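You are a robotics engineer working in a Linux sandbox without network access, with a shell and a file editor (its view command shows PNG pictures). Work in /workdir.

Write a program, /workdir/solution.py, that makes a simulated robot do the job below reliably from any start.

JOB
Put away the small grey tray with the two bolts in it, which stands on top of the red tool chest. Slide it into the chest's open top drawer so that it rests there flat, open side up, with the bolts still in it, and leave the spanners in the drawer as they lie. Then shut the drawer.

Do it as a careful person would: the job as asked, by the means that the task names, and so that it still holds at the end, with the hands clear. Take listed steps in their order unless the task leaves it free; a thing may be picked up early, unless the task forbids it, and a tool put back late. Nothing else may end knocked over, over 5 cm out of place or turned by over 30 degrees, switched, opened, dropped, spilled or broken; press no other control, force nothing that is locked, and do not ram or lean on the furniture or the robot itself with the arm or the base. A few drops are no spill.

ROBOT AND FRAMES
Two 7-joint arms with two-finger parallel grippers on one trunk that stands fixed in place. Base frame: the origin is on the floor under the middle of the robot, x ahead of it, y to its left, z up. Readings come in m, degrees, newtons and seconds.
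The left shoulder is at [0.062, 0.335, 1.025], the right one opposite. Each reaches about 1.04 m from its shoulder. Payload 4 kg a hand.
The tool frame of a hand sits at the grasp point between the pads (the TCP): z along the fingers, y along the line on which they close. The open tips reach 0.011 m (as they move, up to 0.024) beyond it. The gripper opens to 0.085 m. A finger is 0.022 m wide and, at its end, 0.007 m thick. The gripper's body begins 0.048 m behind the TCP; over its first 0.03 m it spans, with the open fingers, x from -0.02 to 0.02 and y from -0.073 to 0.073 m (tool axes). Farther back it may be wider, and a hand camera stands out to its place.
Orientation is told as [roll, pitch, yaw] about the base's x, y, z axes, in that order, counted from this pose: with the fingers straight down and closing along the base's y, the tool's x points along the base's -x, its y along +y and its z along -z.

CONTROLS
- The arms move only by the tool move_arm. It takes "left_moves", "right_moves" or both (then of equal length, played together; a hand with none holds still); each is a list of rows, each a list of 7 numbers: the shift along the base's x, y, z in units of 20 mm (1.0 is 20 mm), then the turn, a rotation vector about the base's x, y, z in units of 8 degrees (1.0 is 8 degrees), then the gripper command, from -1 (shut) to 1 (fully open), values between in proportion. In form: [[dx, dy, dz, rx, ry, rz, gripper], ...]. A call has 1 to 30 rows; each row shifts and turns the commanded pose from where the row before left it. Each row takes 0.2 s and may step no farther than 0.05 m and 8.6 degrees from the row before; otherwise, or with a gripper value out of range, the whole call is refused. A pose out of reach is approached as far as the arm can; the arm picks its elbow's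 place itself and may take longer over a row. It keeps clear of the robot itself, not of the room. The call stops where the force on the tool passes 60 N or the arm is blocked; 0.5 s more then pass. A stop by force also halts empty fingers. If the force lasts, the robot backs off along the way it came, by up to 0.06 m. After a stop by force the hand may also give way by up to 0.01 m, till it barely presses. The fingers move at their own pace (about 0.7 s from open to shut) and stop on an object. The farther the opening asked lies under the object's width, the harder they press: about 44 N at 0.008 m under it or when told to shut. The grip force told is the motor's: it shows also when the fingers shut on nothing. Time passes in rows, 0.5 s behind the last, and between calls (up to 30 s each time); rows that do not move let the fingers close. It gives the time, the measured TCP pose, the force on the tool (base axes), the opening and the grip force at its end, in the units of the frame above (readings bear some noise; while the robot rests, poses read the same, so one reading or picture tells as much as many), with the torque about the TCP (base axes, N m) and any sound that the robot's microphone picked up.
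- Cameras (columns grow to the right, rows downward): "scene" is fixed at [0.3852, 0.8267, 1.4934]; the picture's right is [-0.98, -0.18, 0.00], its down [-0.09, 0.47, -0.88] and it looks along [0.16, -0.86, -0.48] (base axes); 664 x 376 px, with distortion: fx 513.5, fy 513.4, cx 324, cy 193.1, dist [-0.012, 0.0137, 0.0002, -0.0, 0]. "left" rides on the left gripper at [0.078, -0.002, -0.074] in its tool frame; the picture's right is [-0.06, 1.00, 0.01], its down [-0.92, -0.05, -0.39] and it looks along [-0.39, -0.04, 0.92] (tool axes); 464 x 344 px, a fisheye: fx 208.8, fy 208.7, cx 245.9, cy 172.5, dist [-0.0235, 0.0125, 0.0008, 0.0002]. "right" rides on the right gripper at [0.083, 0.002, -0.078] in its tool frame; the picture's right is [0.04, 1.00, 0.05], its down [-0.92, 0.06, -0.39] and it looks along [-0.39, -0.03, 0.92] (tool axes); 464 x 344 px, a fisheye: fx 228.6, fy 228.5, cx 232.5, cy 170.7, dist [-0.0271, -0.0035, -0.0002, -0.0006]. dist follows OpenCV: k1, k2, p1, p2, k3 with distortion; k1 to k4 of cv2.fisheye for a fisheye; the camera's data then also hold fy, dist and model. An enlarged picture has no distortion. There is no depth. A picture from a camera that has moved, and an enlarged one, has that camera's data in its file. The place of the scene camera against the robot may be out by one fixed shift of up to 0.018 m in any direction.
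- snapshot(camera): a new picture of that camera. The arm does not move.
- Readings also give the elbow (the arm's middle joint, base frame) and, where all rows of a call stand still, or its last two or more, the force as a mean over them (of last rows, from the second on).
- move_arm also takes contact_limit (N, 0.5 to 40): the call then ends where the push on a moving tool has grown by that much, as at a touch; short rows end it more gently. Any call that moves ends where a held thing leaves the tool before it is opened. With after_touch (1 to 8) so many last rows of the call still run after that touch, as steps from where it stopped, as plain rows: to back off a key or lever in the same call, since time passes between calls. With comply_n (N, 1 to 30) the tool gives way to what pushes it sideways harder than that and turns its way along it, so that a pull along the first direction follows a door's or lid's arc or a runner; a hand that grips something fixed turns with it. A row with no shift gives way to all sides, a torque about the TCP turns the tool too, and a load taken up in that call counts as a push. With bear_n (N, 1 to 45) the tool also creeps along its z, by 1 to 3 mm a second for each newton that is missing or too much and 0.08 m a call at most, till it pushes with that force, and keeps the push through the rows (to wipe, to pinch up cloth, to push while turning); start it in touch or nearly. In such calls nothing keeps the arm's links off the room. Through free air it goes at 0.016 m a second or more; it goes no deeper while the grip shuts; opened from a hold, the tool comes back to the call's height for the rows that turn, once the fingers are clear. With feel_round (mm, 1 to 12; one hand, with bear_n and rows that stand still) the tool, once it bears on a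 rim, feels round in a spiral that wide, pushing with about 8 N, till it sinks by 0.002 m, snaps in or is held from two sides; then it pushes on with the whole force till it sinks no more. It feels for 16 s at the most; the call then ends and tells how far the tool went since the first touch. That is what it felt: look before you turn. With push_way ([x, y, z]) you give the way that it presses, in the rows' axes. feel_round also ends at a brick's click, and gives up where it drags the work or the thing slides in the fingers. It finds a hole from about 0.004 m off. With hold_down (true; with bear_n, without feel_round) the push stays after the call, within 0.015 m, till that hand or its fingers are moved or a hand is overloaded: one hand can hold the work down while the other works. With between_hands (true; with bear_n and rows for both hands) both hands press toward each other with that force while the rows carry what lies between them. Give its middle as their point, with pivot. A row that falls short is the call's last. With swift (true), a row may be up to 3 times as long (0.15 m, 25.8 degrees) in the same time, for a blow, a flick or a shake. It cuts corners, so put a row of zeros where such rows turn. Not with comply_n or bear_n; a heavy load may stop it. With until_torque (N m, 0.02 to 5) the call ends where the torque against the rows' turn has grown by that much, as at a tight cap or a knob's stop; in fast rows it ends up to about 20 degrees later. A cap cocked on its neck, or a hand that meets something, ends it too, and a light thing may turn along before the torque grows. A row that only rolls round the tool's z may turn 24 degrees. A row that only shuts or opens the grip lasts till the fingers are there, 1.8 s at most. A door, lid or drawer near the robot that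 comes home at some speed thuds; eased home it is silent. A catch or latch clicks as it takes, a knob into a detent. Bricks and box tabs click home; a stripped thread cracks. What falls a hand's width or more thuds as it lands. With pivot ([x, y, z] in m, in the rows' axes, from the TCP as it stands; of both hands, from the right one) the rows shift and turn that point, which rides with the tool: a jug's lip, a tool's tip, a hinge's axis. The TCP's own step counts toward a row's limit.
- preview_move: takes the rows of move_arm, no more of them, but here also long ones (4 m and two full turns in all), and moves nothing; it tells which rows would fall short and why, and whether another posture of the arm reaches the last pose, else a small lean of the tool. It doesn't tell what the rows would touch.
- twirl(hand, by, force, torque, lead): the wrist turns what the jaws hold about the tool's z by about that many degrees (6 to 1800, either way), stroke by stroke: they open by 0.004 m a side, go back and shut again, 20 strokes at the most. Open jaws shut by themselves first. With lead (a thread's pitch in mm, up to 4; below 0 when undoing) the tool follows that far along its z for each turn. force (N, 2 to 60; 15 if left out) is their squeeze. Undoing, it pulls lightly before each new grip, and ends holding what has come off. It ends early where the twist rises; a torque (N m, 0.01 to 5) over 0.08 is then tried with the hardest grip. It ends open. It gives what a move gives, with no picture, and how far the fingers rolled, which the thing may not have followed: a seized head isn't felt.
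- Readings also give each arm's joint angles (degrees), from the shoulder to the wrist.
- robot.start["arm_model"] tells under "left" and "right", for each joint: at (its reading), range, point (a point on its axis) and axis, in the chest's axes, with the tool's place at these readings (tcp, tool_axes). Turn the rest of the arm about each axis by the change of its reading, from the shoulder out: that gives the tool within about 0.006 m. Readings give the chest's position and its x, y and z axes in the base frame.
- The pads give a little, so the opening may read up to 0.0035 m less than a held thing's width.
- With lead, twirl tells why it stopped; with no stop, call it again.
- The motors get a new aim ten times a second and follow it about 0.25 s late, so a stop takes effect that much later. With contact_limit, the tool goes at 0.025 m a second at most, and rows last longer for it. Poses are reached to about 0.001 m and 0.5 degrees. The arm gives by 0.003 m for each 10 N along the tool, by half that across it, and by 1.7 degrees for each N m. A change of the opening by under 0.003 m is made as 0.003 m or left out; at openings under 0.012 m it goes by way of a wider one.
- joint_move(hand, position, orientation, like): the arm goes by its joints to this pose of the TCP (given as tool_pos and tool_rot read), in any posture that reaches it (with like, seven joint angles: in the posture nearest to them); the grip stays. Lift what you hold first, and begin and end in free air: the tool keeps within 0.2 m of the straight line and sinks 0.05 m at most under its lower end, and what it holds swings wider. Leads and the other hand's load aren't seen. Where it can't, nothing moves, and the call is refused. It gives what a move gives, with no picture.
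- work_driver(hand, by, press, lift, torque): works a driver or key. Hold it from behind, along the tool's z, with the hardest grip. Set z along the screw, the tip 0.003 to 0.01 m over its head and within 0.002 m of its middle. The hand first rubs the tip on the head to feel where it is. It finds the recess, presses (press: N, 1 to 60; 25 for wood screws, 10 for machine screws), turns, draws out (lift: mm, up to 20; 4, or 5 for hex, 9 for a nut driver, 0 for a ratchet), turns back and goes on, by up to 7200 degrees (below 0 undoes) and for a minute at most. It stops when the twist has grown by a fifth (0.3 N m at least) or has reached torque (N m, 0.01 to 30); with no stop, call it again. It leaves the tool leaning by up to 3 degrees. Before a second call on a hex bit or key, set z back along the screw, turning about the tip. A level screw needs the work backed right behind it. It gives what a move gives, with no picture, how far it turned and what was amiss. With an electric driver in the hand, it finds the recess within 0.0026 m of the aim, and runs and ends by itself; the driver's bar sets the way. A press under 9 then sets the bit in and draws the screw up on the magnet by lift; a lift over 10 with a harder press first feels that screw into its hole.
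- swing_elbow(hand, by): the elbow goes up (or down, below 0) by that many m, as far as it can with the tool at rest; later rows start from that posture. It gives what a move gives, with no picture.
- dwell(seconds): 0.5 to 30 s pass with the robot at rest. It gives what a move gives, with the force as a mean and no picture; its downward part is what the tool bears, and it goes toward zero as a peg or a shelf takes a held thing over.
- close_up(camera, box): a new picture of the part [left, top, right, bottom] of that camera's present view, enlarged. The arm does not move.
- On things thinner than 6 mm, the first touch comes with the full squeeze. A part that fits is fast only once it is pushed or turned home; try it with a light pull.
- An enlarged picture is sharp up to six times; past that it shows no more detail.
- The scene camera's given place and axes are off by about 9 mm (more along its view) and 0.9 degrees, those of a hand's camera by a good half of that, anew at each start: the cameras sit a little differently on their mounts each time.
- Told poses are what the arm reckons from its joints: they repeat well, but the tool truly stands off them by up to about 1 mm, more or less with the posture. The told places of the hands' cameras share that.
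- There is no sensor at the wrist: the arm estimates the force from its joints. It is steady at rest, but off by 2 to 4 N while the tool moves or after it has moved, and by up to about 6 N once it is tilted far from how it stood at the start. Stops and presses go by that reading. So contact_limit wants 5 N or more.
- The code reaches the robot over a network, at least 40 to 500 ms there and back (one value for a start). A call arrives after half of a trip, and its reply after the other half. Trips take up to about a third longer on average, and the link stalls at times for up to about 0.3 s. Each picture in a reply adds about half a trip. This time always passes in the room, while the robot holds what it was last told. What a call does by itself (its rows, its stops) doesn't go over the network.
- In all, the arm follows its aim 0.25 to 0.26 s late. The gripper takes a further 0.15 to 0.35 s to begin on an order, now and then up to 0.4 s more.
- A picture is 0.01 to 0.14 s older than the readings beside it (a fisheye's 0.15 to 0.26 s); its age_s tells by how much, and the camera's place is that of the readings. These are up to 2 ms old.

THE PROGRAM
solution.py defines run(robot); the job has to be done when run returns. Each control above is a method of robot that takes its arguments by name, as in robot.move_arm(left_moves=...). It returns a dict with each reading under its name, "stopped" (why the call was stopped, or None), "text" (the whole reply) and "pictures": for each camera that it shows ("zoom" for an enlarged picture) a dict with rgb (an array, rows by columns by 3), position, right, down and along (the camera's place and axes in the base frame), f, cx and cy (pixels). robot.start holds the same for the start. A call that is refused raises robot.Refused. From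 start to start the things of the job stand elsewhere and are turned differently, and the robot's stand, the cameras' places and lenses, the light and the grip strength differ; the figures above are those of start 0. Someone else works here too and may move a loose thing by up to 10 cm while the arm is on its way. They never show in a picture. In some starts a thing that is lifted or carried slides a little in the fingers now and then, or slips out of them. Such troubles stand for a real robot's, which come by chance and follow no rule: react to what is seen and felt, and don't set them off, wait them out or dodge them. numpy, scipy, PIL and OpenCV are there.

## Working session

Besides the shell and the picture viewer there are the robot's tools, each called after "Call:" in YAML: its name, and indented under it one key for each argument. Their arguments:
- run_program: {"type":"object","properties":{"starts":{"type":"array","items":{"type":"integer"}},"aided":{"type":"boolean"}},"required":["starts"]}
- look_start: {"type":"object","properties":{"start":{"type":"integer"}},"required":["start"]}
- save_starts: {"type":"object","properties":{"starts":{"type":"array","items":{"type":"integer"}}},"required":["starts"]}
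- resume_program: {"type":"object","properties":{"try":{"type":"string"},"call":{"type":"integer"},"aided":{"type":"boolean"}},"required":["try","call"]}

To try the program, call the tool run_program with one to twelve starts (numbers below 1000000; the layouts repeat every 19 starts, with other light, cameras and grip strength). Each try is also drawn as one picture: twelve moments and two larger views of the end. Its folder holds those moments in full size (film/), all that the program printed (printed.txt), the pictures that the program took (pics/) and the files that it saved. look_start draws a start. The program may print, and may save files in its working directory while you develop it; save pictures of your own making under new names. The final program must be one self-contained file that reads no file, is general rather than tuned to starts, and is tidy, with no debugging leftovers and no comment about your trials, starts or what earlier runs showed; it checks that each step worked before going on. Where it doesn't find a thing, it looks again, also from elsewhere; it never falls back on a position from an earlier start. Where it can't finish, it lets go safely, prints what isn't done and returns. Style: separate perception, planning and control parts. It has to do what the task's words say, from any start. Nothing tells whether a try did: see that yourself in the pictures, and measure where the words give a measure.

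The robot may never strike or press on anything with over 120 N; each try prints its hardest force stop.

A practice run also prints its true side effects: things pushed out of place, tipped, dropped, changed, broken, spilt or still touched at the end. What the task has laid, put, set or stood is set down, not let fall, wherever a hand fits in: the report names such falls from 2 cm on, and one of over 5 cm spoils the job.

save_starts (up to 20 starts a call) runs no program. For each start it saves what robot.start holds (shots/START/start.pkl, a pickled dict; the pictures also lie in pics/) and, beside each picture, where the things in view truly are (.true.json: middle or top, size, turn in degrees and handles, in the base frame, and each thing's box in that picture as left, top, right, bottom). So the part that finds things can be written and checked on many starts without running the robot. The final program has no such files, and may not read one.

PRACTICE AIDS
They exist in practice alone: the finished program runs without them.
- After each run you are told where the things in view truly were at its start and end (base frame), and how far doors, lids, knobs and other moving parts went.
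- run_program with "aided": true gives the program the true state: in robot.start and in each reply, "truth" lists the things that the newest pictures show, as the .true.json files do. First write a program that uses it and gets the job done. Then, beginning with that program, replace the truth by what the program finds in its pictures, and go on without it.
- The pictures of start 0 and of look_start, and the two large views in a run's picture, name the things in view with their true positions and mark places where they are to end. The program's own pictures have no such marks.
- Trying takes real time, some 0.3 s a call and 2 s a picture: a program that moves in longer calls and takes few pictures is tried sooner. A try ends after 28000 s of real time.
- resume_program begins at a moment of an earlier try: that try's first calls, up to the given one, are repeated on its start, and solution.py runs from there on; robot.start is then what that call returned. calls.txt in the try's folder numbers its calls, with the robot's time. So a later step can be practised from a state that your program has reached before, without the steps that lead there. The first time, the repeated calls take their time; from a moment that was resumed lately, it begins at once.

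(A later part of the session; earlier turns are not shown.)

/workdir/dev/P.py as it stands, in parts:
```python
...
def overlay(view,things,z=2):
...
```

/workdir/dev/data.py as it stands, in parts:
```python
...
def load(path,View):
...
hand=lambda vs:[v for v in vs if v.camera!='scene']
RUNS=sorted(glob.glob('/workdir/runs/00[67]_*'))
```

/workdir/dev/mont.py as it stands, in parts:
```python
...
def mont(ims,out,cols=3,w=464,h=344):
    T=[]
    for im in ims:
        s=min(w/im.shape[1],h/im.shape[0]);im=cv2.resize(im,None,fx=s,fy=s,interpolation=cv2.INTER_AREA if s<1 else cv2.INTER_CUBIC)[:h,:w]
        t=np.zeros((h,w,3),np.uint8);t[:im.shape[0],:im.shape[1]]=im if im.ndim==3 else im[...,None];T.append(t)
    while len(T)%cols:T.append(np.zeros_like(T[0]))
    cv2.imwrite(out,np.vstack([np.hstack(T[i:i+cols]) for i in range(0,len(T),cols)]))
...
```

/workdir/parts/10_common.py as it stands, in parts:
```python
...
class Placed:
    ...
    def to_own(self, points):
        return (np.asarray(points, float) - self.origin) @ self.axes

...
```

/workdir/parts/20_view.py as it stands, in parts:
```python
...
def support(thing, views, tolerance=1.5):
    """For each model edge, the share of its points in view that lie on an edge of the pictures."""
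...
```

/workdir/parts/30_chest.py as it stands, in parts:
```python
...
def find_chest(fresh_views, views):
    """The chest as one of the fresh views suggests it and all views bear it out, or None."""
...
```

```bash
cd /workdir && cat parts/30_chest.py parts/40_tray.py
```

```text
class Sweep:
    """A square level grid whose maps can be turned, to try a pattern at every place and heading."""

    def __init__(self, middle, radius, cell):
        self.middle, self.cell = np.asarray(middle, float), cell
        self.half = int(np.ceil(radius / cell))
        self.ticks = np.arange(-self.half, self.half + 1) * cell
        self.points = lattice(self.ticks, self.ticks) + self.middle

    def turn(self, image, yaw):
        matrix = cv2.getRotationMatrix2D((self.half, self.half), -float(yaw), 1.0)
        return cv2.warpAffine(np.float32(image), matrix, image.shape)

    def mean(self, image, size, at=(0.0, 0.0)):
        """For each cell, the mean over a box of that size that lies `at` from it."""
        cells = [2 * round(length / self.cell / 2) + 1 for length in size]
        shift = [-round(length / self.cell) for length in at]
        return np.roll(cv2.blur(image, cells[::-1]), shift, axis=(0, 1))

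    def best(self, scores, yaw):
        """The highest score of a turned map, its base-frame point, and that yaw."""
        row, column = np.unravel_index(scores.argmax(), scores.shape)
        offset = turned(yaw) @ [self.ticks[row], self.ticks[column], 0.0]
        return Find(float(scores[row, column]), self.middle + offset, float(yaw))


Find = namedtuple("Find", "score point yaw")


def best_of(finds):
    return max(finds, key=lambda find: find.score)


def slope_map(view, points, cell, blur):
    """How fast the brightness changes (per mm) over a grid of points, and where it is in view."""
    light, clear = view.look_up("light", points)
    slope = ndimage.gaussian_gradient_magnitude(light, blur / cell) * 0.001 / cell
    return slope, ndimage.binary_erosion(clear, iterations=2, border_value=1)


def without_specks(mask, cells):
    labels, _ = ndimage.label(mask, np.ones((3, 3)))
    return mask & (np.bincount(labels.ravel()) >= cells)[labels]


# ==================================================================================================
# Perception: the chest and its top drawer
# ==================================================================================================

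PANEL = 0.015           # thickness of the drawer's red front
BAR_OUT = 0.029         # from that front's face to the middle of the handle bar
BAR_DOWN = 0.015        # from that front's top edge down to the middle of the bar
BAR_HALF = 0.006        # half the bar's thickness
CHAMFER = 0.011         # bevel along the front edge of the chest's top
SEARCH_PLANE = 0.9      # about bench height


class Chest(namedtuple("Chest", "x y z yaw opening half inner depth top",
                       defaults=(None, 0.308, 0.296, 0.085, 0.065)), Placed):
    """The drawer and the top above it.

    The origin is the middle of the drawer front's outer top edge; x runs into the chest, y to the
    left. half and inner are half the widths of the front and of the drawer's floor. That floor lies
    `depth` below the origin; the chest's top lies `top` above it and begins at x = opening.
    """

    @property
    def axes(self):
        return turned(self.yaw)

    def slid(self, distance):
        """The same chest with its drawer pushed in by that much."""
        moved = self.moved_to(self.to_base([distance, 0, 0]))
        return moved._replace(opening=self.opening - distance)

    def edges(self):
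        def across(x, z, *rest):
            return Edge((x, 0.03 - self.half, z), (x, self.half - 0.03, z), *rest)

        edges = {"outer": across(0, 0, "red", (1, 0, 0), 24),
                 "inner": across(PANEL, 0, "red", (-1, 0, 0), 24),
                 "foot": across(PANEL, -self.depth, "red", (-1, 0, 0), 24),
                 "bar": across(-BAR_OUT, BAR_HALF - BAR_DOWN, "ridge", None, 24, 2 * BAR_HALF)}
        for side in (-1, 1):
            end, wall, inward = side * self.half, side * self.inner, (0, -side, 0)
            edges["end", side] = Edge((0.002, end, 0), (PANEL - 0.002, end, 0), "red", inward, 5)
            edges["wall", side] = Edge((0.06, wall, -self.depth), (0.2, wall, -self.depth),
                                       "light", inward)
        if self.opening is not None:
            edges["bevel"] = across(self.opening, self.top - CHAMFER, "light", (1, 0, 1), 24)
            edges["mat"] = across(self.opening + CHAMFER, self.top, "light", (1, 0, 0), 24)
        return edges

    def edges_seen_from(self, place):
        x, y, _ = self.to_own(place)
        names = ["bar", "outer", "inner" if x < PANEL else "foot"]
        names += [(part, side) for part in ("end", "wall") for side in (-1, 1)
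                  if side * y < self.inner - 0.02]
        return names + (["bevel", "mat"] if self.opening is not None and x < self.opening else [])


def front_maps(view, sweep):
    """Where a grid looks like the front's lit red edge, and where like the bright handle bar."""
    window = 2 * round(0.015 / sweep.cell) + 1
    redness, clear = view.look_up("redness", sweep.points)
    glow = np.maximum(view.look_up("red", sweep.points)[0], 0)
    red = np.clip((redness - 0.1) / 0.1, 0, 1) * clear
    red *= glow / (ndimage.maximum_filter(glow, window) + 0.01)
    light, _ = view.look_up("light", sweep.points)
    bar = np.clip((light - ndimage.grey_opening(light, window)) / 0.4, 0, 1) * clear
    return red, ndimage.maximum_filter(bar * (1 - red), 3)


def front_scores(sweep, maps, yaw):
    """How well a long, lone red strip with a bar before it fits each cell."""
    red, bar = (sweep.turn(image, yaw) for image in maps)
    strip = sweep.mean(red, (0, 0.5), (PANEL / 2, 0)) - sweep.mean(red, (0.04, 0.5), (0.07, 0))
    return np.maximum(strip, 0) * (0.2 + sweep.mean(bar, (0, 0.5), (-BAR_OUT, 0)))


def spot_front(view):
    """A rough pose of the drawer's front from one view, or None.

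    The strip is sought on an arbitrary level plane. Where both ends show, its length on that plane
    tells its true height.
    """
    sweep = Sweep((0.5, 0.0, SEARCH_PLANE), 0.9, 0.006)
    maps = front_maps(view, sweep)
    find = best_of(sweep.best(front_scores(sweep, maps, yaw), yaw) for yaw in range(-90, 91))
    chest = Chest(*find.point, find.yaw)
    along = np.arange(-0.7, 0.7, 0.003)
    red, clear = view.look_up("red", chest.to_base(lattice(np.arange(-0.003, 0.02, 0.003), along)))
    beside, _ = view.look_up("red", chest.to_base(lattice(np.arange(0.05, 0.07, 0.003), along)))
    profile, clear = red.max(0) - np.maximum(beside.mean(0), 0), clear.all(0)
    level = 0.35 * np.percentile(profile * clear, 85)
    gain = np.cumsum(np.where(clear, np.clip(profile - level, -level, level), -0.01 * level))
    last = np.argmax(gain - np.minimum.accumulate(gain))
    first = np.argmin(gain[:last + 1])
    first_shown, last_shown = (clear[max(0, end - 3):end + 4].all() for end in (first, last))
    first, last = along[first], along[last]
    if find.score < 0.25 or last - first < chest.half:
        return None
    if first_shown != last_shown:
        end = first + chest.half if first_shown else last - chest.half
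        return chest.moved_to(chest.to_base([0, end, 0]))
    scale = 2 * chest.half / (last - first) if first_shown else 1.0
    middle = chest.to_base([0, (first + last) / 2, 0])
    return chest.moved_to(view.place + (middle - view.place) * scale)


def rough_chest(views):
    """Where most views put the drawer's front, or None."""
    sightings = [chest[:4] for chest in map(spot_front, views) if chest]
    return Chest(*np.median(sightings, axis=0)) if sightings else None


def find_opening(chest, views):
    """How far behind the drawer's front the bevelled edge of the top runs, or None."""
    openings = np.arange(0.03, 0.45, 0.001)
    across = np.linspace(-chest.half, chest.half, 120)
    steps = []
    for view, back in product(views, (0.0, CHAMFER)):
        points = lattice(openings + back, across, chest.top - CHAMFER + back)
        light, clear = view.look_up("light", chest.to_base(points))
        rise = ndimage.gaussian_filter(light, 2.0, order=(1, 0)) * clear
        steps.append(np.clip(np.median(rise, axis=1), -0.05, 0.05))
    scores = np.minimum(np.mean(steps[0::2], axis=0), np.mean(steps[1::2], axis=0))
    return openings[scores.argmax()] if scores.max() > 0.006 else None


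def fit_chest(chest, views, height_felt=False):
    """The chest fitted to hand-camera views, whose mounts are calibrated on it, or None."""
    doubts = dict(x=0.03, y=0.03, z=0.0003 if height_felt else 0.03, yaw=3.0,
                  half=0.01, inner=0.01, depth=0.004)
    if chest.opening is not None:
        doubts.update(opening=0.005, top=0.001)
    reaches = (0.005, 0.004, 0.003) if height_felt else (0.016, 0.01, 0.006, 0.004)
    chest = fit(chest, doubts, views, reaches, HANDS)
    shares = support(chest, views)
    needed = ["bar", "outer", *product(("end", "wall"), (-1, 1))]
    return chest if all(shares.get(name, 0) > 0.45 for name in needed) else None


def find_chest(fresh_views, views):
    """The chest as one of the fresh views suggests it and all views bear it out, or None."""
    for seed in filter(None, map(spot_front, fresh_views)):
        views[0].mounts.update({hand: np.zeros(6) for hand in HANDS})
        chest = fit_chest(seed, views)
        if chest:
            return chest
    return None


def things_in_drawer(chest, views):
    """Points (chest's x, y) on the outlines of what lies on the drawer's floor."""
    cell = 0.002
    points = lattice(np.arange(PANEL + 0.008, chest.opening + 0.03, cell),
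                     np.arange(0.014 - chest.inner, chest.inner - 0.013, cell), 0.003 - chest.depth)
    total, count = np.zeros(points.shape[:2]), np.zeros(points.shape[:2])
    for view in views:
        slope, clear = slope_map(view, chest.to_base(points), cell, 0.002)
        x, _, z = chest.to_own(view.place)
        clear &= points[..., 0] > PANEL + 0.008 + max(0.0, PANEL - x) * chest.depth / z
        total += np.minimum(slope, 0.12) * clear
        count += clear
    taken = without_specks(total > 0.035 * count, 40)
    return points[taken][:, :2]


def things_on_top(chest, views):
    """Base-frame points on the chest's top where all views show an outline: things stand there."""
    cell = 0.003
    points = chest.to_base(lattice(chest.opening + np.arange(0.03, 0.35, cell),
                                   np.arange(-chest.half, chest.half, cell), chest.top + 0.008))
    taken = np.ones(points.shape[:2], bool)
    for view in views:
        slope, clear = slope_map(view, points, cell, 0.003)
        taken &= (ndimage.maximum_filter(slope, 5) > 0.045) | ~clear
    return points[without_specks(taken, 20)]


# ==================================================================================================
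# Perception: the tray and its bolts
# ==================================================================================================

TRAY_HEIGHT = 0.029
TRAY_WALL = 0.003
BOLT_SIZE = (0.05, 0.016)


class Tray(namedtuple("Tray", "x y z yaw length width roll pitch",
                      defaults=(0.122, 0.094, 0.0, 0.0)), Placed):
    """The tray. The origin is the middle of its rim; length and width run from wall to wall."""

    @property
    def axes(self):
        angles = [self.roll, self.pitch, self.yaw]
        return Rotation.from_euler("xyz", angles, degrees=True).as_matrix()

    @property
    def tilt(self):
        return np.hypot(self.roll, self.pitch)

    @property
    def outline(self):
        signs = np.array([(1, -1, 0), (1, 1, 0), (-1, 1, 0), (-1, -1, 0)])
        return signs * [self.length / 2, self.width / 2, 0]

    def edges(self):
        corners = self.outline
        return {wall: Edge(corners[wall], corners[(wall + 1) % 4], "ridge", None, 18, TRAY_WALL)
                for wall in range(4)}

    def edges_seen_from(self, place):
        return range(4)


def rim_scores(sweep, light, clear, yaw):
    """How well the tray's rim fits each cell, lengthwise along the yaw and across it."""
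    light, clear = sweep.turn(light, yaw), sweep.turn(clear, yaw)
    lines = []
    for order in ((0, 2), (2, 0)):
        bend = -cv2.Sobel(light, -1, *order, ksize=3, scale=0.25)
        line = np.tanh(bend / 0.05) * clear + 0.2 * (1 - clear)
        lines.append(line)
    size = Tray._field_defaults["length"], Tray._field_defaults["width"]
    scores = []
    for first, second in (size, size[::-1]):
        walls = []
        for side in (-0.5, 0.5):
            walls.append(cv2.dilate(sweep.mean(lines[0], (0, second), (side * first, 0)), None))
            walls.append(cv2.dilate(sweep.mean(lines[1], (first, 0), (0, side * second)), None))
        scores.append(cv2.dilate((np.mean(walls, axis=0) + np.min(walls, axis=0)) / 2, None))
    return scores


def rim_candidates(views, middle, radius):
    """The likeliest rims around a point, at that point's height."""
    sweep = Sweep(middle, radius + 0.08, 0.002)
    maps = []
    for view in views:
        light, clear = view.look_up("light", sweep.points)
        maps.append((cv2.GaussianBlur(light, None, 0.9), ndimage.binary_erosion(clear)))
    finds = []
    for yaw in range(0, 90, 3):
        along, across = np.mean([rim_scores(sweep, *each, yaw) for each in maps], axis=0)
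        finds += [sweep.best(along, yaw), sweep.best(across, yaw)._replace(yaw=yaw + 90.0)]
    return sorted(finds, key=lambda find: -find.score)[:3]


def rim_support(tray, views):
    """The share of the rim that the pictures bear out, the weakest wall counting most."""
    shares = list(support(tray, views).values())
    return (np.mean(shares) + min(shares)) / 2 if len(shares) >= 3 else 0.0


def find_tray(views, middle, radius, like=None):
    """The tray, open side up, with its rim about as high as `middle` and near it, or None.

    With `like`, a tray seen before, the size is known and the tilt is measured instead.
    """
    doubts = dict(x=0.02, y=0.02, yaw=6.0)
    if like is None:
        size = ()
        doubts.update(z=0.002, length=0.004, width=0.004)
    else:
        size = like.length, like.width
        doubts.update(z=0.008, roll=4.0, pitch=4.0)
    trays = [fit(Tray(*find.point, find.yaw, *size), doubts, views, (0.007, 0.004, 0.002))
             for find in rim_candidates(views, middle, radius)]
    tray = max(trays, key=lambda tray: rim_support(tray, views))
    return tray if rim_support(tray, views) > 0.65 else None


def find_bolts(tray, view):
    """The bolts in the tray, as finds: strips of fine detail on its plain floor."""
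    sweep = Sweep(tray.to_base([0, 0, 0.01 - TRAY_HEIGHT]), 0.08, 0.001)
    slope, clear = slope_map(view, sweep.points, sweep.cell, 0.001)
    own, eye = tray.to_own(sweep.points), tray.to_own(view.place)
    for height in (0.0, TRAY_WALL - TRAY_HEIGHT):
        crossing = eye + (own - eye) * (eye[2] - height) / (eye[2] - own[..., 2:])
        clear &= np.all(abs(crossing[..., :2]) < tray.outline[1, :2] - 0.005, axis=-1)
    detail = np.clip((slope - 0.02) / 0.04, 0, 1) * clear
    bolts = []
    for _ in range(2):
        bolt = best_of(sweep.best(sweep.mean(sweep.turn(detail, yaw), BOLT_SIZE), yaw)
                       for yaw in range(0, 180, 10))
        if bolt.score < BOLT_MIN:
            break
        bolts.append(bolt)
        offset = abs((sweep.points - bolt.point) @ turned(bolt.yaw))[..., :2]
        detail[np.all(offset < np.array(BOLT_SIZE) / 2 + 0.005, axis=-1)] = 0
    return bolts
```

```bash
cd /workdir && cat dev/lib0.py dev/proto.py; cat dev/P.py dev/data.py dev/t2.py dev/truth.py dev/mont.py dev/show.py
```

```text
import numpy as np, cv2, pickle
from scipy.spatial.transform import Rotation as Rot
DOWN=np.diag([-1.,1.,-1.])
def pose(r,h):
    return np.array(r[h+'_tool_pos']), Rot.from_euler('xyz',r[h+'_tool_rot'],degrees=True).as_matrix()@DOWN
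def lean(head,tilt):
    a,t=np.radians([head,tilt])
    f=np.array([np.cos(a),np.sin(a),0]);up=np.array([0,0,1.])
    z=f*np.sin(t)-up*np.cos(t); x=f*np.cos(t)+up*np.sin(t)
    return np.c_[x,np.cross(z,x),z]
class R:
    def __init__(s,robot):
        s.robot=robot;s.last=robot.start;s.g={'left':1.,'right':1.};s.log=[('start',robot.start)]
    def rows(s,h,p,Rm,step=.04,turn=8):
        p0,R0=pose(s.last,h)
        if Rm is None:Rm=R0
        rv=Rot.from_matrix(Rm@R0.T).as_rotvec(degrees=True);d=np.array(p)-p0
        n=max(1,int(np.ceil(max(np.linalg.norm(d)/step,np.linalg.norm(rv)/turn))))
        return [[*map(float,d/n/.02),*map(float,rv/n/8),s.g[h]]]*n
    def go(s,h,p,Rm=None,step=.04,turn=8,**k):
        rows=s.rows(h,p,Rm,step,turn)
        for i in range(0,len(rows),30):
            s.last=s.robot.move_arm(**{h+'_moves':rows[i:i+30]},**k);s.log.append(('move',s.last))
            print('go',h,np.round(p,3),s.last[h+'_tool_pos'],s.last[h+'_joint angles'],s.last[h+'_ft_force'],s.last['stopped'],list(s.last['pictures']),s.last['t'])
            if s.last['stopped']:break
        return s.last
    def jm(s,h,p,Rm,like=None):
        e=Rot.from_matrix(Rm@DOWN).as_euler('xyz',degrees=True)
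        k={'like':like} if like else {}
        s.last=s.robot.joint_move(hand=h,position=list(map(float,p)),orientation=e.tolist(),**k);s.log.append(('jm',s.last))
        print(s.last['text'])
    def snap(s,c):
        r=s.robot.snapshot(camera=c);s.log.append(('snap',r));return r
    def zoom(s,c,b):
        r=s.robot.close_up(camera=c,box=[int(x) for x in b]);s.log.append(('zoom',r));return r
    def save(s):
        pickle.dump(s.log,open('log.pkl','wb'))
UP=np.array([0,0,1.])
def unit(deg): return np.array([np.cos(np.radians(deg)),np.sin(np.radians(deg)),0.])
RZ=lambda a:np.c_[unit(a),unit(a+90),UP]
SPH=np.array([[0,s*y,z,r] for s in(-1,1) for y,z,r in[(.011,.013,.011),(.011,-.005,.011),(.018,-.025,.017),(.033,-.048,.02),(.047,-.072,.021)]]
 +[[0,0,z,.042] for z in np.arange(-.105,-.3,-.03)]+[[-.046,0,-.102,.025],[.083,0,-.097,.026],[0,0,-.31,.06]]+[[.056,y,-.152,.026] for y in(-.028,0,.028)])
def boxd(P,lo,hi):
    q=np.maximum(lo-P,P-hi);return np.linalg.norm(np.maximum(q,0),axis=-1)+np.minimum(q.max(-1),0)
SH={'left':np.array([.062,.335,1.025]),'right':np.array([.062,-.335,1.025])}
def reach(h,p,Rm):
    return .725-np.linalg.norm(p-.31*Rm[:,2]-SH[h],axis=-1)
def plan(H,yaw,op,tc,tyaw,size,verbose=False):
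    C=np.c_[unit(yaw),unit(yaw+90),UP];edge=op+.026
    boxes=[([-.008,-.31,-1],[.042,.31,.018]),([.04,.289,-1],[1,.30,.01]),([.04,-.30,-1],[1,-.289,.01]),([edge,-.35,-1],[1,.35,.12])]
    sp=[(.072,.151,.016),(.106,.173,.02),(.143,.207,.026),(.193,.252,.034),(.238,.275,.038),(.301,.309,.044)]
    spts=np.array([[u+a*w/2,b*l/2] for u,l,w in sp for a in(-1,1) for b in np.linspace(-1,1,9)])
    c1={};G0=np.array([[u,s*v] for u in np.arange(.09,.27,.005) for v in np.arange(.16,.24,.005) for s in(-1,1)])
    best=[]
    for k in range(4):
        n=unit(tyaw+90*k);half=size[k%2]/2;along=size[1-k%2]/2
        for s in(-1,1):
            head=tyaw+90*k+90*s
            for tilt in range(15,60,5):
                t=np.radians(tilt);Rm=lean(head,tilt);hz=.002+.005+.024*np.cos(t)+.011*np.sin(t)
                off=n*half-unit(head)*.012*np.sin(t)+UP*hz;p=tc+off
                for h in SH:
                    m=min(reach(h,p,Rm),reach(h,p+UP*.05,Rm))
                    if m<0.005:continue
                    S=(p+SPH[:,:3]@Rm.T-H)@C;deep=max(0,(S[:,0]+SPH[:,3]).max()-edge)
                    for ph in np.arange(-135,136,7.5):
                        Rz=RZ(ph-head)
                        if (k%2,ph) not in c1:
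                            A=np.c_[unit(ph),unit(ph+90)][:2];hs=np.array([along,half]);ext=np.abs(A)@hs
                            ct=np.min([G0[:,0]-ext[0]-.042,edge-G0[:,0]-ext[0],.289-abs(G0[:,1])-ext[1],boxd((spts-G0[:,None])@A,-hs,hs).min(1)],0)
                            ok=ct>ct.max()-.008;c1[k%2,ph]=G0[ok],ct[ok]
                        G,ct=c1[k%2,ph]
                        P=np.c_[G,np.full(len(G),-.071)]+Rz@off
                        if (k%2,s,tilt,ph) not in c1:
                            S=P[:,None]+SPH[:,:3]@(Rz@Rm).T
                            c1[k%2,s,tilt,ph]=np.min([(boxd(S,np.array(a),np.array(b))-SPH[:,3]).min(1) for a,b in boxes],0)
                        ch=c1[k%2,s,tilt,ph]
                        Pw=P@C.T+H;Rw=C@Rz@Rm
                        turn=(ph+yaw-head+180)%360-180
                        sc=np.minimum(np.minimum(ch,ct),.028)+.2*np.minimum(ct,.035)-.0002*tilt-.00005*abs(turn)-.04*np.linalg.norm(Pw-p,axis=1)-.05*deep+.2*min(m,.03)-(reach(h,Pw+UP*.15,Rw)<.01)
                        i=sc.argmax();best.append((sc[i],h,p,head,tilt,Pw[i],ph+yaw,ch[i],ct[i],G[i],m,deep,turn,ph))
    b=max(best,key=lambda b:b[0])
    print('plan %s head %.0f tilt %d'%(b[1],(b[3]+180)%360-180,b[4]),'hand %.3f tray %.3f'%b[7:9],b[9],'reach %.3f deep %.3f turn %.0f ph %.0f'%b[10:14])
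    return b[1:7]
def both(r,tl,tr):
    a=r.rows('left',*tl);b=r.rows('right',*tr);n=max(len(a),len(b))
    f=lambda a:[[x*len(a)/n for x in a[0][:6]]+[a[0][6]]]*n
    r.last=r.robot.move_arm(left_moves=f(a),right_moves=f(b));r.log.append(('move',r.last))
    print('both',r.last['stopped'],r.last['t'],[(r.last[h+'_tool_pos'],r.last[h+'_joint angles']) for h in SH])
def tag(r,name,cams):
    for c in cams:
        r.snap(c);r.log[-1]=(name,r.log[-1][1])
def grip(r,h,w):
    r.g[h]=w/.0425-1;r.last=r.robot.move_arm(**{h+'_moves':[[0,0,0,0,0,0,r.g[h]]]*3});r.log.append(('move',r.last))
    print('grip',r.last[h+'_grip_width'],r.last[h+'_grasp_force'],r.last[h+'_ft_force'],r.last['stopped'])
def run(robot):
    import sys;sys.stdout=open('out.txt','w',buffering=1)
    r=R(robot)
    try: job(r)
    finally: r.save()
def job(r):
    robot=r.robot
    T={t['name']:t for t in robot.start['truth']}
    d=T['red chest first drawer'];H=np.array(d['handles'][0]);op=d['now'];i=np.array(T['red chest first drawer inside']['top'])-H
    yaw=np.degrees(np.arctan2(i[1],i[0]));u=unit(yaw);v=unit(yaw+90)
    for h,sg,dh in[('right',-1,10),('left',1,-20)]:
        p=H-.05*u+sg*.17*v+.27*UP;Rm=lean(yaw+dh,40);w=p-.31*Rm[:,2]-SH[h]
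        r.jm(h,p,Rm,like=[float(-sg*np.degrees(np.arctan2(w[1],w[0]))),0,0,105,0,50,0])
    tag(r,'A',['left','right','scene'])
    r.g={h:.026/.0425-1 for h in SH}
    both(r,(H+(op-.14)*u+.14*v+.22*UP,lean(yaw-40,40)),(H+(op-.14)*u-.16*v+.22*UP,lean(yaw,40)))
    tag(r,'B',['left','right'])
    tr=lambda:[t for k,x in r.log[::-1] for t in x.get('truth',[]) if t['name']=='bolt tray'][0]
    parked=False
    for k in range(3):
        t=tr();print(t);tc=np.array(t['centre']);tc[2]=t['foot_top_z'][0]
        h,p,head,tilt,P,ph=plan(H,yaw,op,tc,t['yaw'],t['size'])
        o='left' if h=='right' else 'right';sg=1 if o=='left' else -1
        r.go(o,[.42,sg*.42,1.17],lean(sg*10,25))
        r.go(h,p+UP*.10-unit(head)*.05,lean(head,tilt));tag(r,'look',[h])
        r.go(h,p+UP*.05,lean(head,tilt));tag(r,'hover',[h])
        if np.linalg.norm(np.array(tr()['centre'])-t['centre'])<.003:break
    r.go(h,p,lean(head,tilt),step=.005,contact_limit=8);pass
    grip(r,h,0);tag(r,'gripped',[h])
    p=pose(r.last,h)[0];back=(tc-H)@u+.08+.012-(op+.026)
    r.go(h,p-u*back,None,step=.006,contact_limit=15);tag(r,'off',[h])
    r.go(h,np.r_[P[:2],p[2]],lean(ph,tilt),step=.015,turn=5);tag(r,'over',[h])
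    r.go(h,P+UP*.03,lean(ph,tilt),step=.012);tag(r,'low',[h])
    r.go(h,P-UP*.012,lean(ph,tilt),step=.002,contact_limit=6);print(r.last['text']);tag(r,'set',[h,'scene'])
    grip(r,h,.026)
    r.go(h,P+UP*.07,lean(ph,tilt),step=.01);tag(r,'released',[h])
    r.go(h,P+UP*.2,lean(ph,tilt));tag(r,'above',[h,'scene'])
    q=H-u*.016
    r.go(h,q-u*.045+UP*.13,lean(yaw,30));r.go(h,q-u*.045,lean(yaw,30),step=.02);pass
    for a,lim,st in[(op-.07,40,.01),(op-.015,25,.003)]:
        r.go(h,q+u*a,lean(yaw,30),step=st,contact_limit=lim);print('   PUSH',(pose(r.last,h)[0]-H)@u-op,np.array(r.last[h+'_ft_force'])@u,[l for l in r.last['text'].split('\n') if not l.startswith(('left','right','chest','t:'))])
    tag(r,'pushed',[h])
    r.go(h,q+u*(op-.06),lean(yaw,30),step=.02)
    r.go(h,q+u*(op-.18)+UP*.15,lean(yaw,40));tag(r,'shut',[h,'scene'])
import sys,time,glob;sys.path.insert(0,'/workdir/dev')
exec(''.join(open(f).read() for f in sorted(glob.glob('/workdir/parts/*.py'))))
from data import *;from mont import mont
np.set_printoptions(suppress=True,linewidth=200)
def overlay(view,things,z=2):
    im=cv2.resize((255*(view.rgb[...,::-1]/255.)**.7*(.6+.4*view.clear[...,None])).astype(np.uint8),None,fx=z,fy=z,interpolation=cv2.INTER_CUBIC)
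    for thing in things:
      if thing is None:continue
      E=thing.edges()
      for n in thing.edges_seen_from(view.place):
        for p in view.project(thing.to_base(edge_points(E[n]))): cv2.circle(im,tuple(np.round((p+.5)*z-.5).astype(int).tolist()),1,(0,255,0),-1)
    return im
import pickle,glob,numpy as np,sys
from scipy.spatial.transform import Rotation
import collections;Pose_=collections.namedtuple('Pose','position axes')
def toolpose(r,h): return Pose_(np.array(r[h+'_tool_pos']),Rotation.from_euler('xyz',r[h+'_tool_rot'],degrees=True).as_matrix()@np.diag([-1.,1,-1]))
def load(path,View):
    log=pickle.load(open(path+'/log.pkl','rb')) if not path.endswith('.pkl') else [('start',pickle.load(open(path,'rb')))]
    mounts={c:np.zeros(6) for c in('left','right','scene')};V={};last=None
    for k,r in log:
        if 'left_tool_pos' in r:last=r
        for c,p in r['pictures'].items():
            if c=='zoom':continue
            v=View(c,p,mounts,*(() if c=='scene' else (toolpose(last,c),last[c+'_grip_width'])))
            v.rgb=p['rgb'];v.truth=r.get('truth');v.last=last;v.tag=k;V.setdefault(k,[]).append(v)
    return V,mounts,log
hand=lambda vs:[v for v in vs if v.camera!='scene']
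RUNS=sorted(glob.glob('/workdir/runs/00[67]_*'))
from P import *
import P;P.BOLT_MIN=0
ims=[];res={}
def terr(t,T): 
    if t is None:return None
    return np.r_[(t.origin-np.r_[T['centre'][:2],T['foot_top_z'][1]])*1000,wrap(t.yaw-T['yaw'],180),t.tilt].round(1).tolist()
for r in RUNS:
    V,M,log=load(r,View);T={t['name']:t for t in log[0][1]['truth']};d=T['red chest first drawer'];H=np.array(d['handles'][0]);t0=time.time()
    vs=hand(V['start']+V['A']);c=find_chest(hand(V['A']+V['start']),vs)
    c=fit_chest(c._replace(z=T['bolt tray']['foot_top_z'][0]-.065),vs,True)
    ab=hand(V['A']+V['B']);o=find_opening(c,ab);c=fit_chest(c._replace(opening=o),vs+V['B'],True);t1=time.time()
    t=find_tray(V['B'],c.to_base([c.opening+.12,0,c.top+TRAY_HEIGHT]),.34);t2=time.time()
    if t is None: print(r,'no tray');continue
    print(r[-7:],((c.to_own(H)+[BAR_OUT,0,BAR_DOWN])*1000).round(1),'op %.1f %.1f top %.1f'%((o-d['now'])*1e3,(c.opening-d['now'])*1e3,c.top*1e3),terr(t,T['bolt tray']),(np.array(t[4:6])-T['bolt tray']['size'][:2]).round(4),'%.2f'%rim_support(t,ab),'%.1fs %.1fs'%(t1-t0,t2-t1))
    res[r]=(tuple(c),tuple(t),dict(M))
    A=things_in_drawer(c,ab);B=c.to_own(things_on_top(c,ab));v=V['B'][1]
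    us=np.arange(0,.68,.002);vv=np.arange(-.34,.34,.002);G=lattice(us,vv,-c.depth).copy();G[us>c.opening+.0,:,2]=c.top
    L,_=v.look_up('light',c.to_base(G));im=cv2.cvtColor(np.clip((L-2.6)/2.8*255,0,255).astype(np.uint8),8)
    for Q,ch in((A,2),(B,1)): im[np.clip((Q[:,0]/.002).round().astype(int),0,len(us)-1),((Q[:,1]+.34)/.002).round().astype(int),ch]=255
    ims.append(im[::-1,::-1])
mont(ims[:12],'/workdir/dev/a.png',4,340,340);pickle.dump(res,open('/workdir/dev/t2.pkl','wb'))
import json,glob,numpy as np
def truth(s):
    th={}
    for f in glob.glob(f'/workdir/shots/{s}/pics/*.true.json'):
        for t in json.load(open(f))['things']:
            k=t['name']
            if k=='combination spanner': k+=str(t['size'][0])
            th[k]=t
    return th
if __name__=='__main__':
  import sys
  for s in (map(int,sys.argv[1:]) if sys.argv[1:] else range(19)):
    th=truth(s)
    d=th['red chest first drawer'];i=th.get('red chest first drawer inside');t=th['bolt tray']
    ax=np.array(d['axis'][:2]);yaw=np.radians(i['yaw']+90);u=np.array([np.cos(yaw),np.sin(yaw)])
    if u@ax>0:u=-u
    v=np.array([-u[1],u[0]]);h=np.array(d['handles'][0])
    L=lambda p:np.round([(np.array(p[:2])-h[:2])@u,(np.array(p[:2])-h[:2])@v,p[2]-h[2]],3).tolist()
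    cy=np.degrees(np.arctan2(u[1],u[0]))
    print(s,'handle',h,'yaw %.0f'%cy,'open',d['now'],d['shut_open'],'inside',L(i['top']),i['size'],'| tray',t['centre'],L(t['centre']),t['size'],'rel yaw %.0f'%((t['yaw']-cy)%180-90),t['foot_top_z'])
    print('      ',[(k[12:],L(x['centre'])) for k,x in sorted(th.items()) if 'drawer' not in k and 'tray' not in k])
import sys,cv2,numpy as np
def mont(ims,out,cols=3,w=464,h=344):
    T=[]
    for im in ims:
        s=min(w/im.shape[1],h/im.shape[0]);im=cv2.resize(im,None,fx=s,fy=s,interpolation=cv2.INTER_AREA if s<1 else cv2.INTER_CUBIC)[:h,:w]
        t=np.zeros((h,w,3),np.uint8);t[:im.shape[0],:im.shape[1]]=im if im.ndim==3 else im[...,None];T.append(t)
    while len(T)%cols:T.append(np.zeros_like(T[0]))
    cv2.imwrite(out,np.vstack([np.hstack(T[i:i+cols]) for i in range(0,len(T),cols)]))
if __name__=='__main__':
    mont([cv2.imread(f) for f in sys.argv[5:]],sys.argv[1],*map(int,sys.argv[2:5]))
import sys,pickle;sys.path.insert(0,'/workdir/dev')
from mont import *
log=pickle.load(open(sys.argv[1]+'/log.pkl','rb'));ims=[]
for k,r in log:
    for c,p in r['pictures'].items():
        if f'{k}:{c[0]}' in sys.argv[2:] or (k in sys.argv[2:] and c!='scene'):
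            im=p['rgb'][...,::-1].copy();cv2.putText(im,k,(5,20),0,.7,(0,255,255),2);ims.append(im)
mont(ims,'/workdir/dev/a.png',3,464,344)
```

```bash
cd /workdir/dev && cat > t4.py <<'E'
from P import *
ims=[]
for r in RUNS:
    V,M,log=load(r,View);T={t['name']:t for t in log[0][1]['truth']};d=T['red chest first drawer'];H=np.array(d['handles'][0]);t0=time.time()
    vs=hand(V['start']+V['A']);c0=find_chest(hand(V['A']+V['start']),vs)
    sh=support(c0,vs)
    print(r[-7:],np.round(c0[:4],4),np.round(c0[5:],4),((c0.to_own(H)+[BAR_OUT,0,BAR_DOWN])*1000).round(1),{str(k)[:9]+str(k)[-3:-1]:round(v,2) for k,v in sh.items()})
    doubts = dict(x=0.03, y=0.03, z=0.0003, yaw=3.0,half=0.01, inner=0.01, depth=0.004)
    c=fit(c0._replace(z=T['bolt tray']['foot_top_z'][0]-.065),doubts,vs,(.005,.004,.003),HANDS)
    sh=support(c,vs)
    print('       ',np.round(c[:4],4),np.round(c[5:],4),((c.to_own(H)+[BAR_OUT,0,BAR_DOWN])*1000).round(1),[round(v,2) for k,v in sh.items()])
E
python t4.py | sed 's/np.float64//g'
```

```text
_start0 [ 0.4513 -0.0084  0.8957 25.0991] [0.3088 0.2968 0.0858 0.065 ] [ 0.8 -0.7 -0.7] {'barba': (0.96), 'outerte': (0.93), 'innerne': (1.0), "('end', --1": (1.0), "('end', 1 1": (1.0), "('wall', -1": (1.0), "('wall',  1": (0.98)}
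        [ 0.4515 -0.0084  0.895  25.1212] [0.3088 0.2968 0.0857 0.065 ] [ 0.6 -0.6 -0. ] [(0.96), (0.93), (1.0), (1.0), (1.0), (1.0), (0.98)]
start14 [ 0.522  -0.0774  0.8898 14.7923] [0.3085 0.2969 0.0872 0.065 ] [ 0.  -0.2  3.2] {'barba': (0.99), 'outerte': (0.9), 'innerne': (1.0), "('end', --1": (1.0), "('end', 1 1": (1.0), "('wall', -1": (0.94), "('wall',  1": (0.97)}
        [ 0.5209 -0.0776  0.893  14.7703] [0.3081 0.297  0.0881 0.065 ] [ 1.1 -0.3  0. ] [(0.96), (0.9), (1.0), (1.0), (1.0), (0.94), (0.97)]
start20 [ 0.4327  0.3625  0.8916 62.8583] [0.3193 0.3083 0.0889 0.065 ] [1.8 5.9 9.4] {'barba': (0.99), 'outerte': (0.87), 'innerne': (1.0), "('end', --1": (0.5), "('end', 1 1": (1.0), "('wall', -1": (0.89), "('wall',  1": (1.0)}
        [ 0.4301  0.3629  0.901  63.1841] [0.3145 0.3039 0.088  0.065 ] [2.7 3.6 0. ] [(0.8), (0.8), (0.81), (0.5), (1.0), (0.72), (1.0)]
start21 [ 0.4403 -0.0351  0.8844 17.4006] [0.3089 0.2972 0.0867 0.065 ] [0.6 0.6 0.6] {'barba': (1.0), 'outerte': (0.97), 'innerne': (1.0), "('end', --1": (1.0), "('end', 1 1": (1.0), "('wall', -1": (1.0), "('wall',  1": (1.0)}
        [ 0.4401 -0.0351  0.885  17.3837] [0.309  0.2974 0.0869 0.065 ] [0.8 0.5 0. ] [(1.0), (0.97), (1.0), (1.0), (1.0), (1.0), (1.0)]
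start22 [ 0.419  -0.0367  0.8953 19.5978] [0.3093 0.2963 0.0832 0.065 ] [ 2.4 -0.4 -5.3] {'barba': (1.0), 'outerte': (0.97), 'innerne': (1.0), "('end', --1": (1.0), "('end', 1 1": (1.0), "('wall', -1": (1.0), "('wall',  1": (1.0)}
        [ 0.4208 -0.0365  0.8901 19.6482] [0.3097 0.2959 0.082  0.065 ] [ 0.6  0.1 -0.1] [(1.0), (0.97), (1.0), (1.0), (1.0), (1.0), (1.0)]
start23 [ 0.5238  0.0229  0.8938 23.0862] [0.3086 0.2972 0.0862 0.065 ] [-0.9  0.9  1.2] {'barba': (1.0), 'outerte': (0.92), 'innerne': (1.0), "('end', --1": (1.0), "('end', 1 1": (1.0), "('wall', -1": (0.89), "('wall',  1": (0.96)}
        [ 0.5234  0.0229  0.895  23.0727] [0.3086 0.2973 0.0869 0.065 ] [-0.5  0.8  0. ] [(1.0), (0.92), (1.0), (1.0), (1.0), (0.89), (0.96)]
start24 [ 0.4478  0.0201  0.8993 21.6628] [0.3093 0.2972 0.0856 0.065 ] [ 0.5 -1.7 -2.3] {'barba': (1.0), 'outerte': (0.93), 'innerne': (1.0), "('end', --1": (1.0), "('end', 1 1": (1.0), "('wall', -1": (0.98), "('wall',  1": (0.98)}
        [ 0.449   0.0203  0.896  21.7062] [0.3097 0.2971 0.0848 0.065 ] [-0.6 -1.4  1. ] [(1.0), (0.93), (1.0), (1.0), (1.0), (0.98), (0.98)]
start25 [ 0.4922 -0.0053  0.8942 23.9464] [0.3109 0.2985 0.0858 0.065 ] [ 0.3 -0.  -2.2] {'barba': (1.0), 'outerte': (0.96), 'innerne': (1.0), "('end', --1": (1.0), "('end', 1 1": (1.0), "('wall', -1": (0.98), "('wall',  1": (0.94)}
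        [ 0.4929 -0.005   0.892  23.9808] [0.3112 0.2987 0.0857 0.065 ] [-0.5 -0.  -0. ] [(1.0), (0.96), (1.0), (1.0), (1.0), (0.98), (0.94)]
start26 [ 0.5195 -0.0653  0.8954 19.1012] [0.3089 0.2971 0.0865 0.065 ] [-0.8  1.1  1.6] {'barba': (0.94), 'outerte': (0.87), 'innerne': (1.0), "('end', --1": (1.0), "('end', 1 1": (1.0), "('wall', -1": (0.9), "('wall',  1": (0.96)}
        [ 0.5193 -0.0653  0.896  19.099 ] [0.3088 0.2971 0.0867 0.065 ] [-0.6  1.   1. ] [(0.94), (0.87), (1.0), (1.0), (1.0), (0.9), (0.96)]
start27 [ 0.4449 -0.0762  0.8879 21.6344] [0.3093 0.2966 0.0848 0.065 ] [ 1.5 -1.8 -0.9] {'barba': (1.0), 'outerte': (0.96), 'innerne': (1.0), "('end', --1": (1.0), "('end', 1 1": (1.0), "('wall', -1": (1.0), "('wall',  1": (1.0)}
        [ 0.4452 -0.076   0.887  21.6471] [0.3096 0.2966 0.0846 0.065 ] [ 1.1 -1.8 -0. ] [(1.0), (0.96), (1.0), (1.0), (1.0), (1.0), (1.0)]
start28 [ 0.3678 -0.089   0.8838 17.6059] [0.3101 0.2978 0.0857 0.065 ] [-1.8  1.4  3.2] {'barba': (0.99), 'outerte': (0.98), 'innerne': (1.0), "('end', --1": (1.0), "('end', 1 1": (1.0), "('wall', -1": (1.0), "('wall',  1": (1.0), 'footoo': (1.0)}
        [ 0.3667 -0.089   0.887  17.5654] [0.3099 0.298  0.0864 0.065 ] [-0.7  1.   0. ] [(0.99), (0.97), (1.0), (1.0), (1.0), (1.0), (1.0), (1.0)]
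start29 [ 0.458   0.0022  0.8984 24.5923] [0.3068 0.2956 0.0872 0.065 ] [0.7 0.6 0.6] {'barba': (0.97), 'outerte': (0.93), 'innerne': (1.0), "('end', --1": (1.0), "('end', 1 1": (1.0), "('wall', -1": (1.0), "('wall',  1": (0.98)}
        [ 0.4582  0.0021  0.898  24.6084] [0.3066 0.2956 0.0876 0.065 ] [0.6 0.8 1. ] [(0.97), (0.93), (1.0), (1.0), (1.0), (1.0), (0.98)]
start30 [ 0.4908  0.0333  0.9067 26.7519] [0.3082 0.2958 0.0867 0.065 ] [ 0.8  1.5 -6.7] {'barba': (1.0), 'outerte': (0.94), 'innerne': (1.0), "('end', --1": (1.0), "('end', 1 1": (0.47), "('wall', -1": (0.98), "('wall',  1": (0.56)}
        [ 0.4933  0.0336  0.9001 26.8206] [0.3087 0.296  0.086  0.065 ] [-1.5  2.5 -0.1] [(1.0), (0.93), (1.0), (1.0), (0.33), (0.98), (0.5)]
start31 [ 0.3644 -0.0572  0.8928 20.164 ] [0.3082 0.2956 0.0846 0.065 ] [ 0.4 -1.1  0.2] {'barba': (0.98), 'outerte': (0.98), 'innerne': (1.0), "('end', --1": (1.0), "('end', 1 1": (1.0), "('wall', -1": (1.0), "('wall',  1": (1.0), 'footoo': (1.0)}
        [ 0.3647 -0.0571  0.892  20.1716] [0.3083 0.2956 0.0844 0.065 ] [ 0.2 -1.   1. ] [(0.97), (0.98), (1.0), (1.0), (1.0), (1.0), (1.0), (1.0)]
```

```bash
cd /workdir/dev && cat > t5.py <<'E'
from P import *
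ims=[]
for r in ['/workdir/runs/007_start20','/workdir/runs/007_start30']:
    V,M,log=load(r,View);T={t['name']:t for t in log[0][1]['truth']}
    vs=hand(V['start']+V['A']);c0=find_chest(hand(V['A']+V['start']),vs)
    doubts = dict(x=0.03, y=0.03, z=0.0003, yaw=3.0,half=0.01, inner=0.01, depth=0.004)
    c=fit(c0._replace(z=T['bolt tray']['foot_top_z'][0]-.065),doubts,vs,(.005,.004,.003),HANDS)
    ims+=[overlay(v,[c]) for v in hand(V['A'])]
mont(ims,'/workdir/dev/a.png',2,780,580)
E
python t5.py && echo ok
```

```text
ok
```

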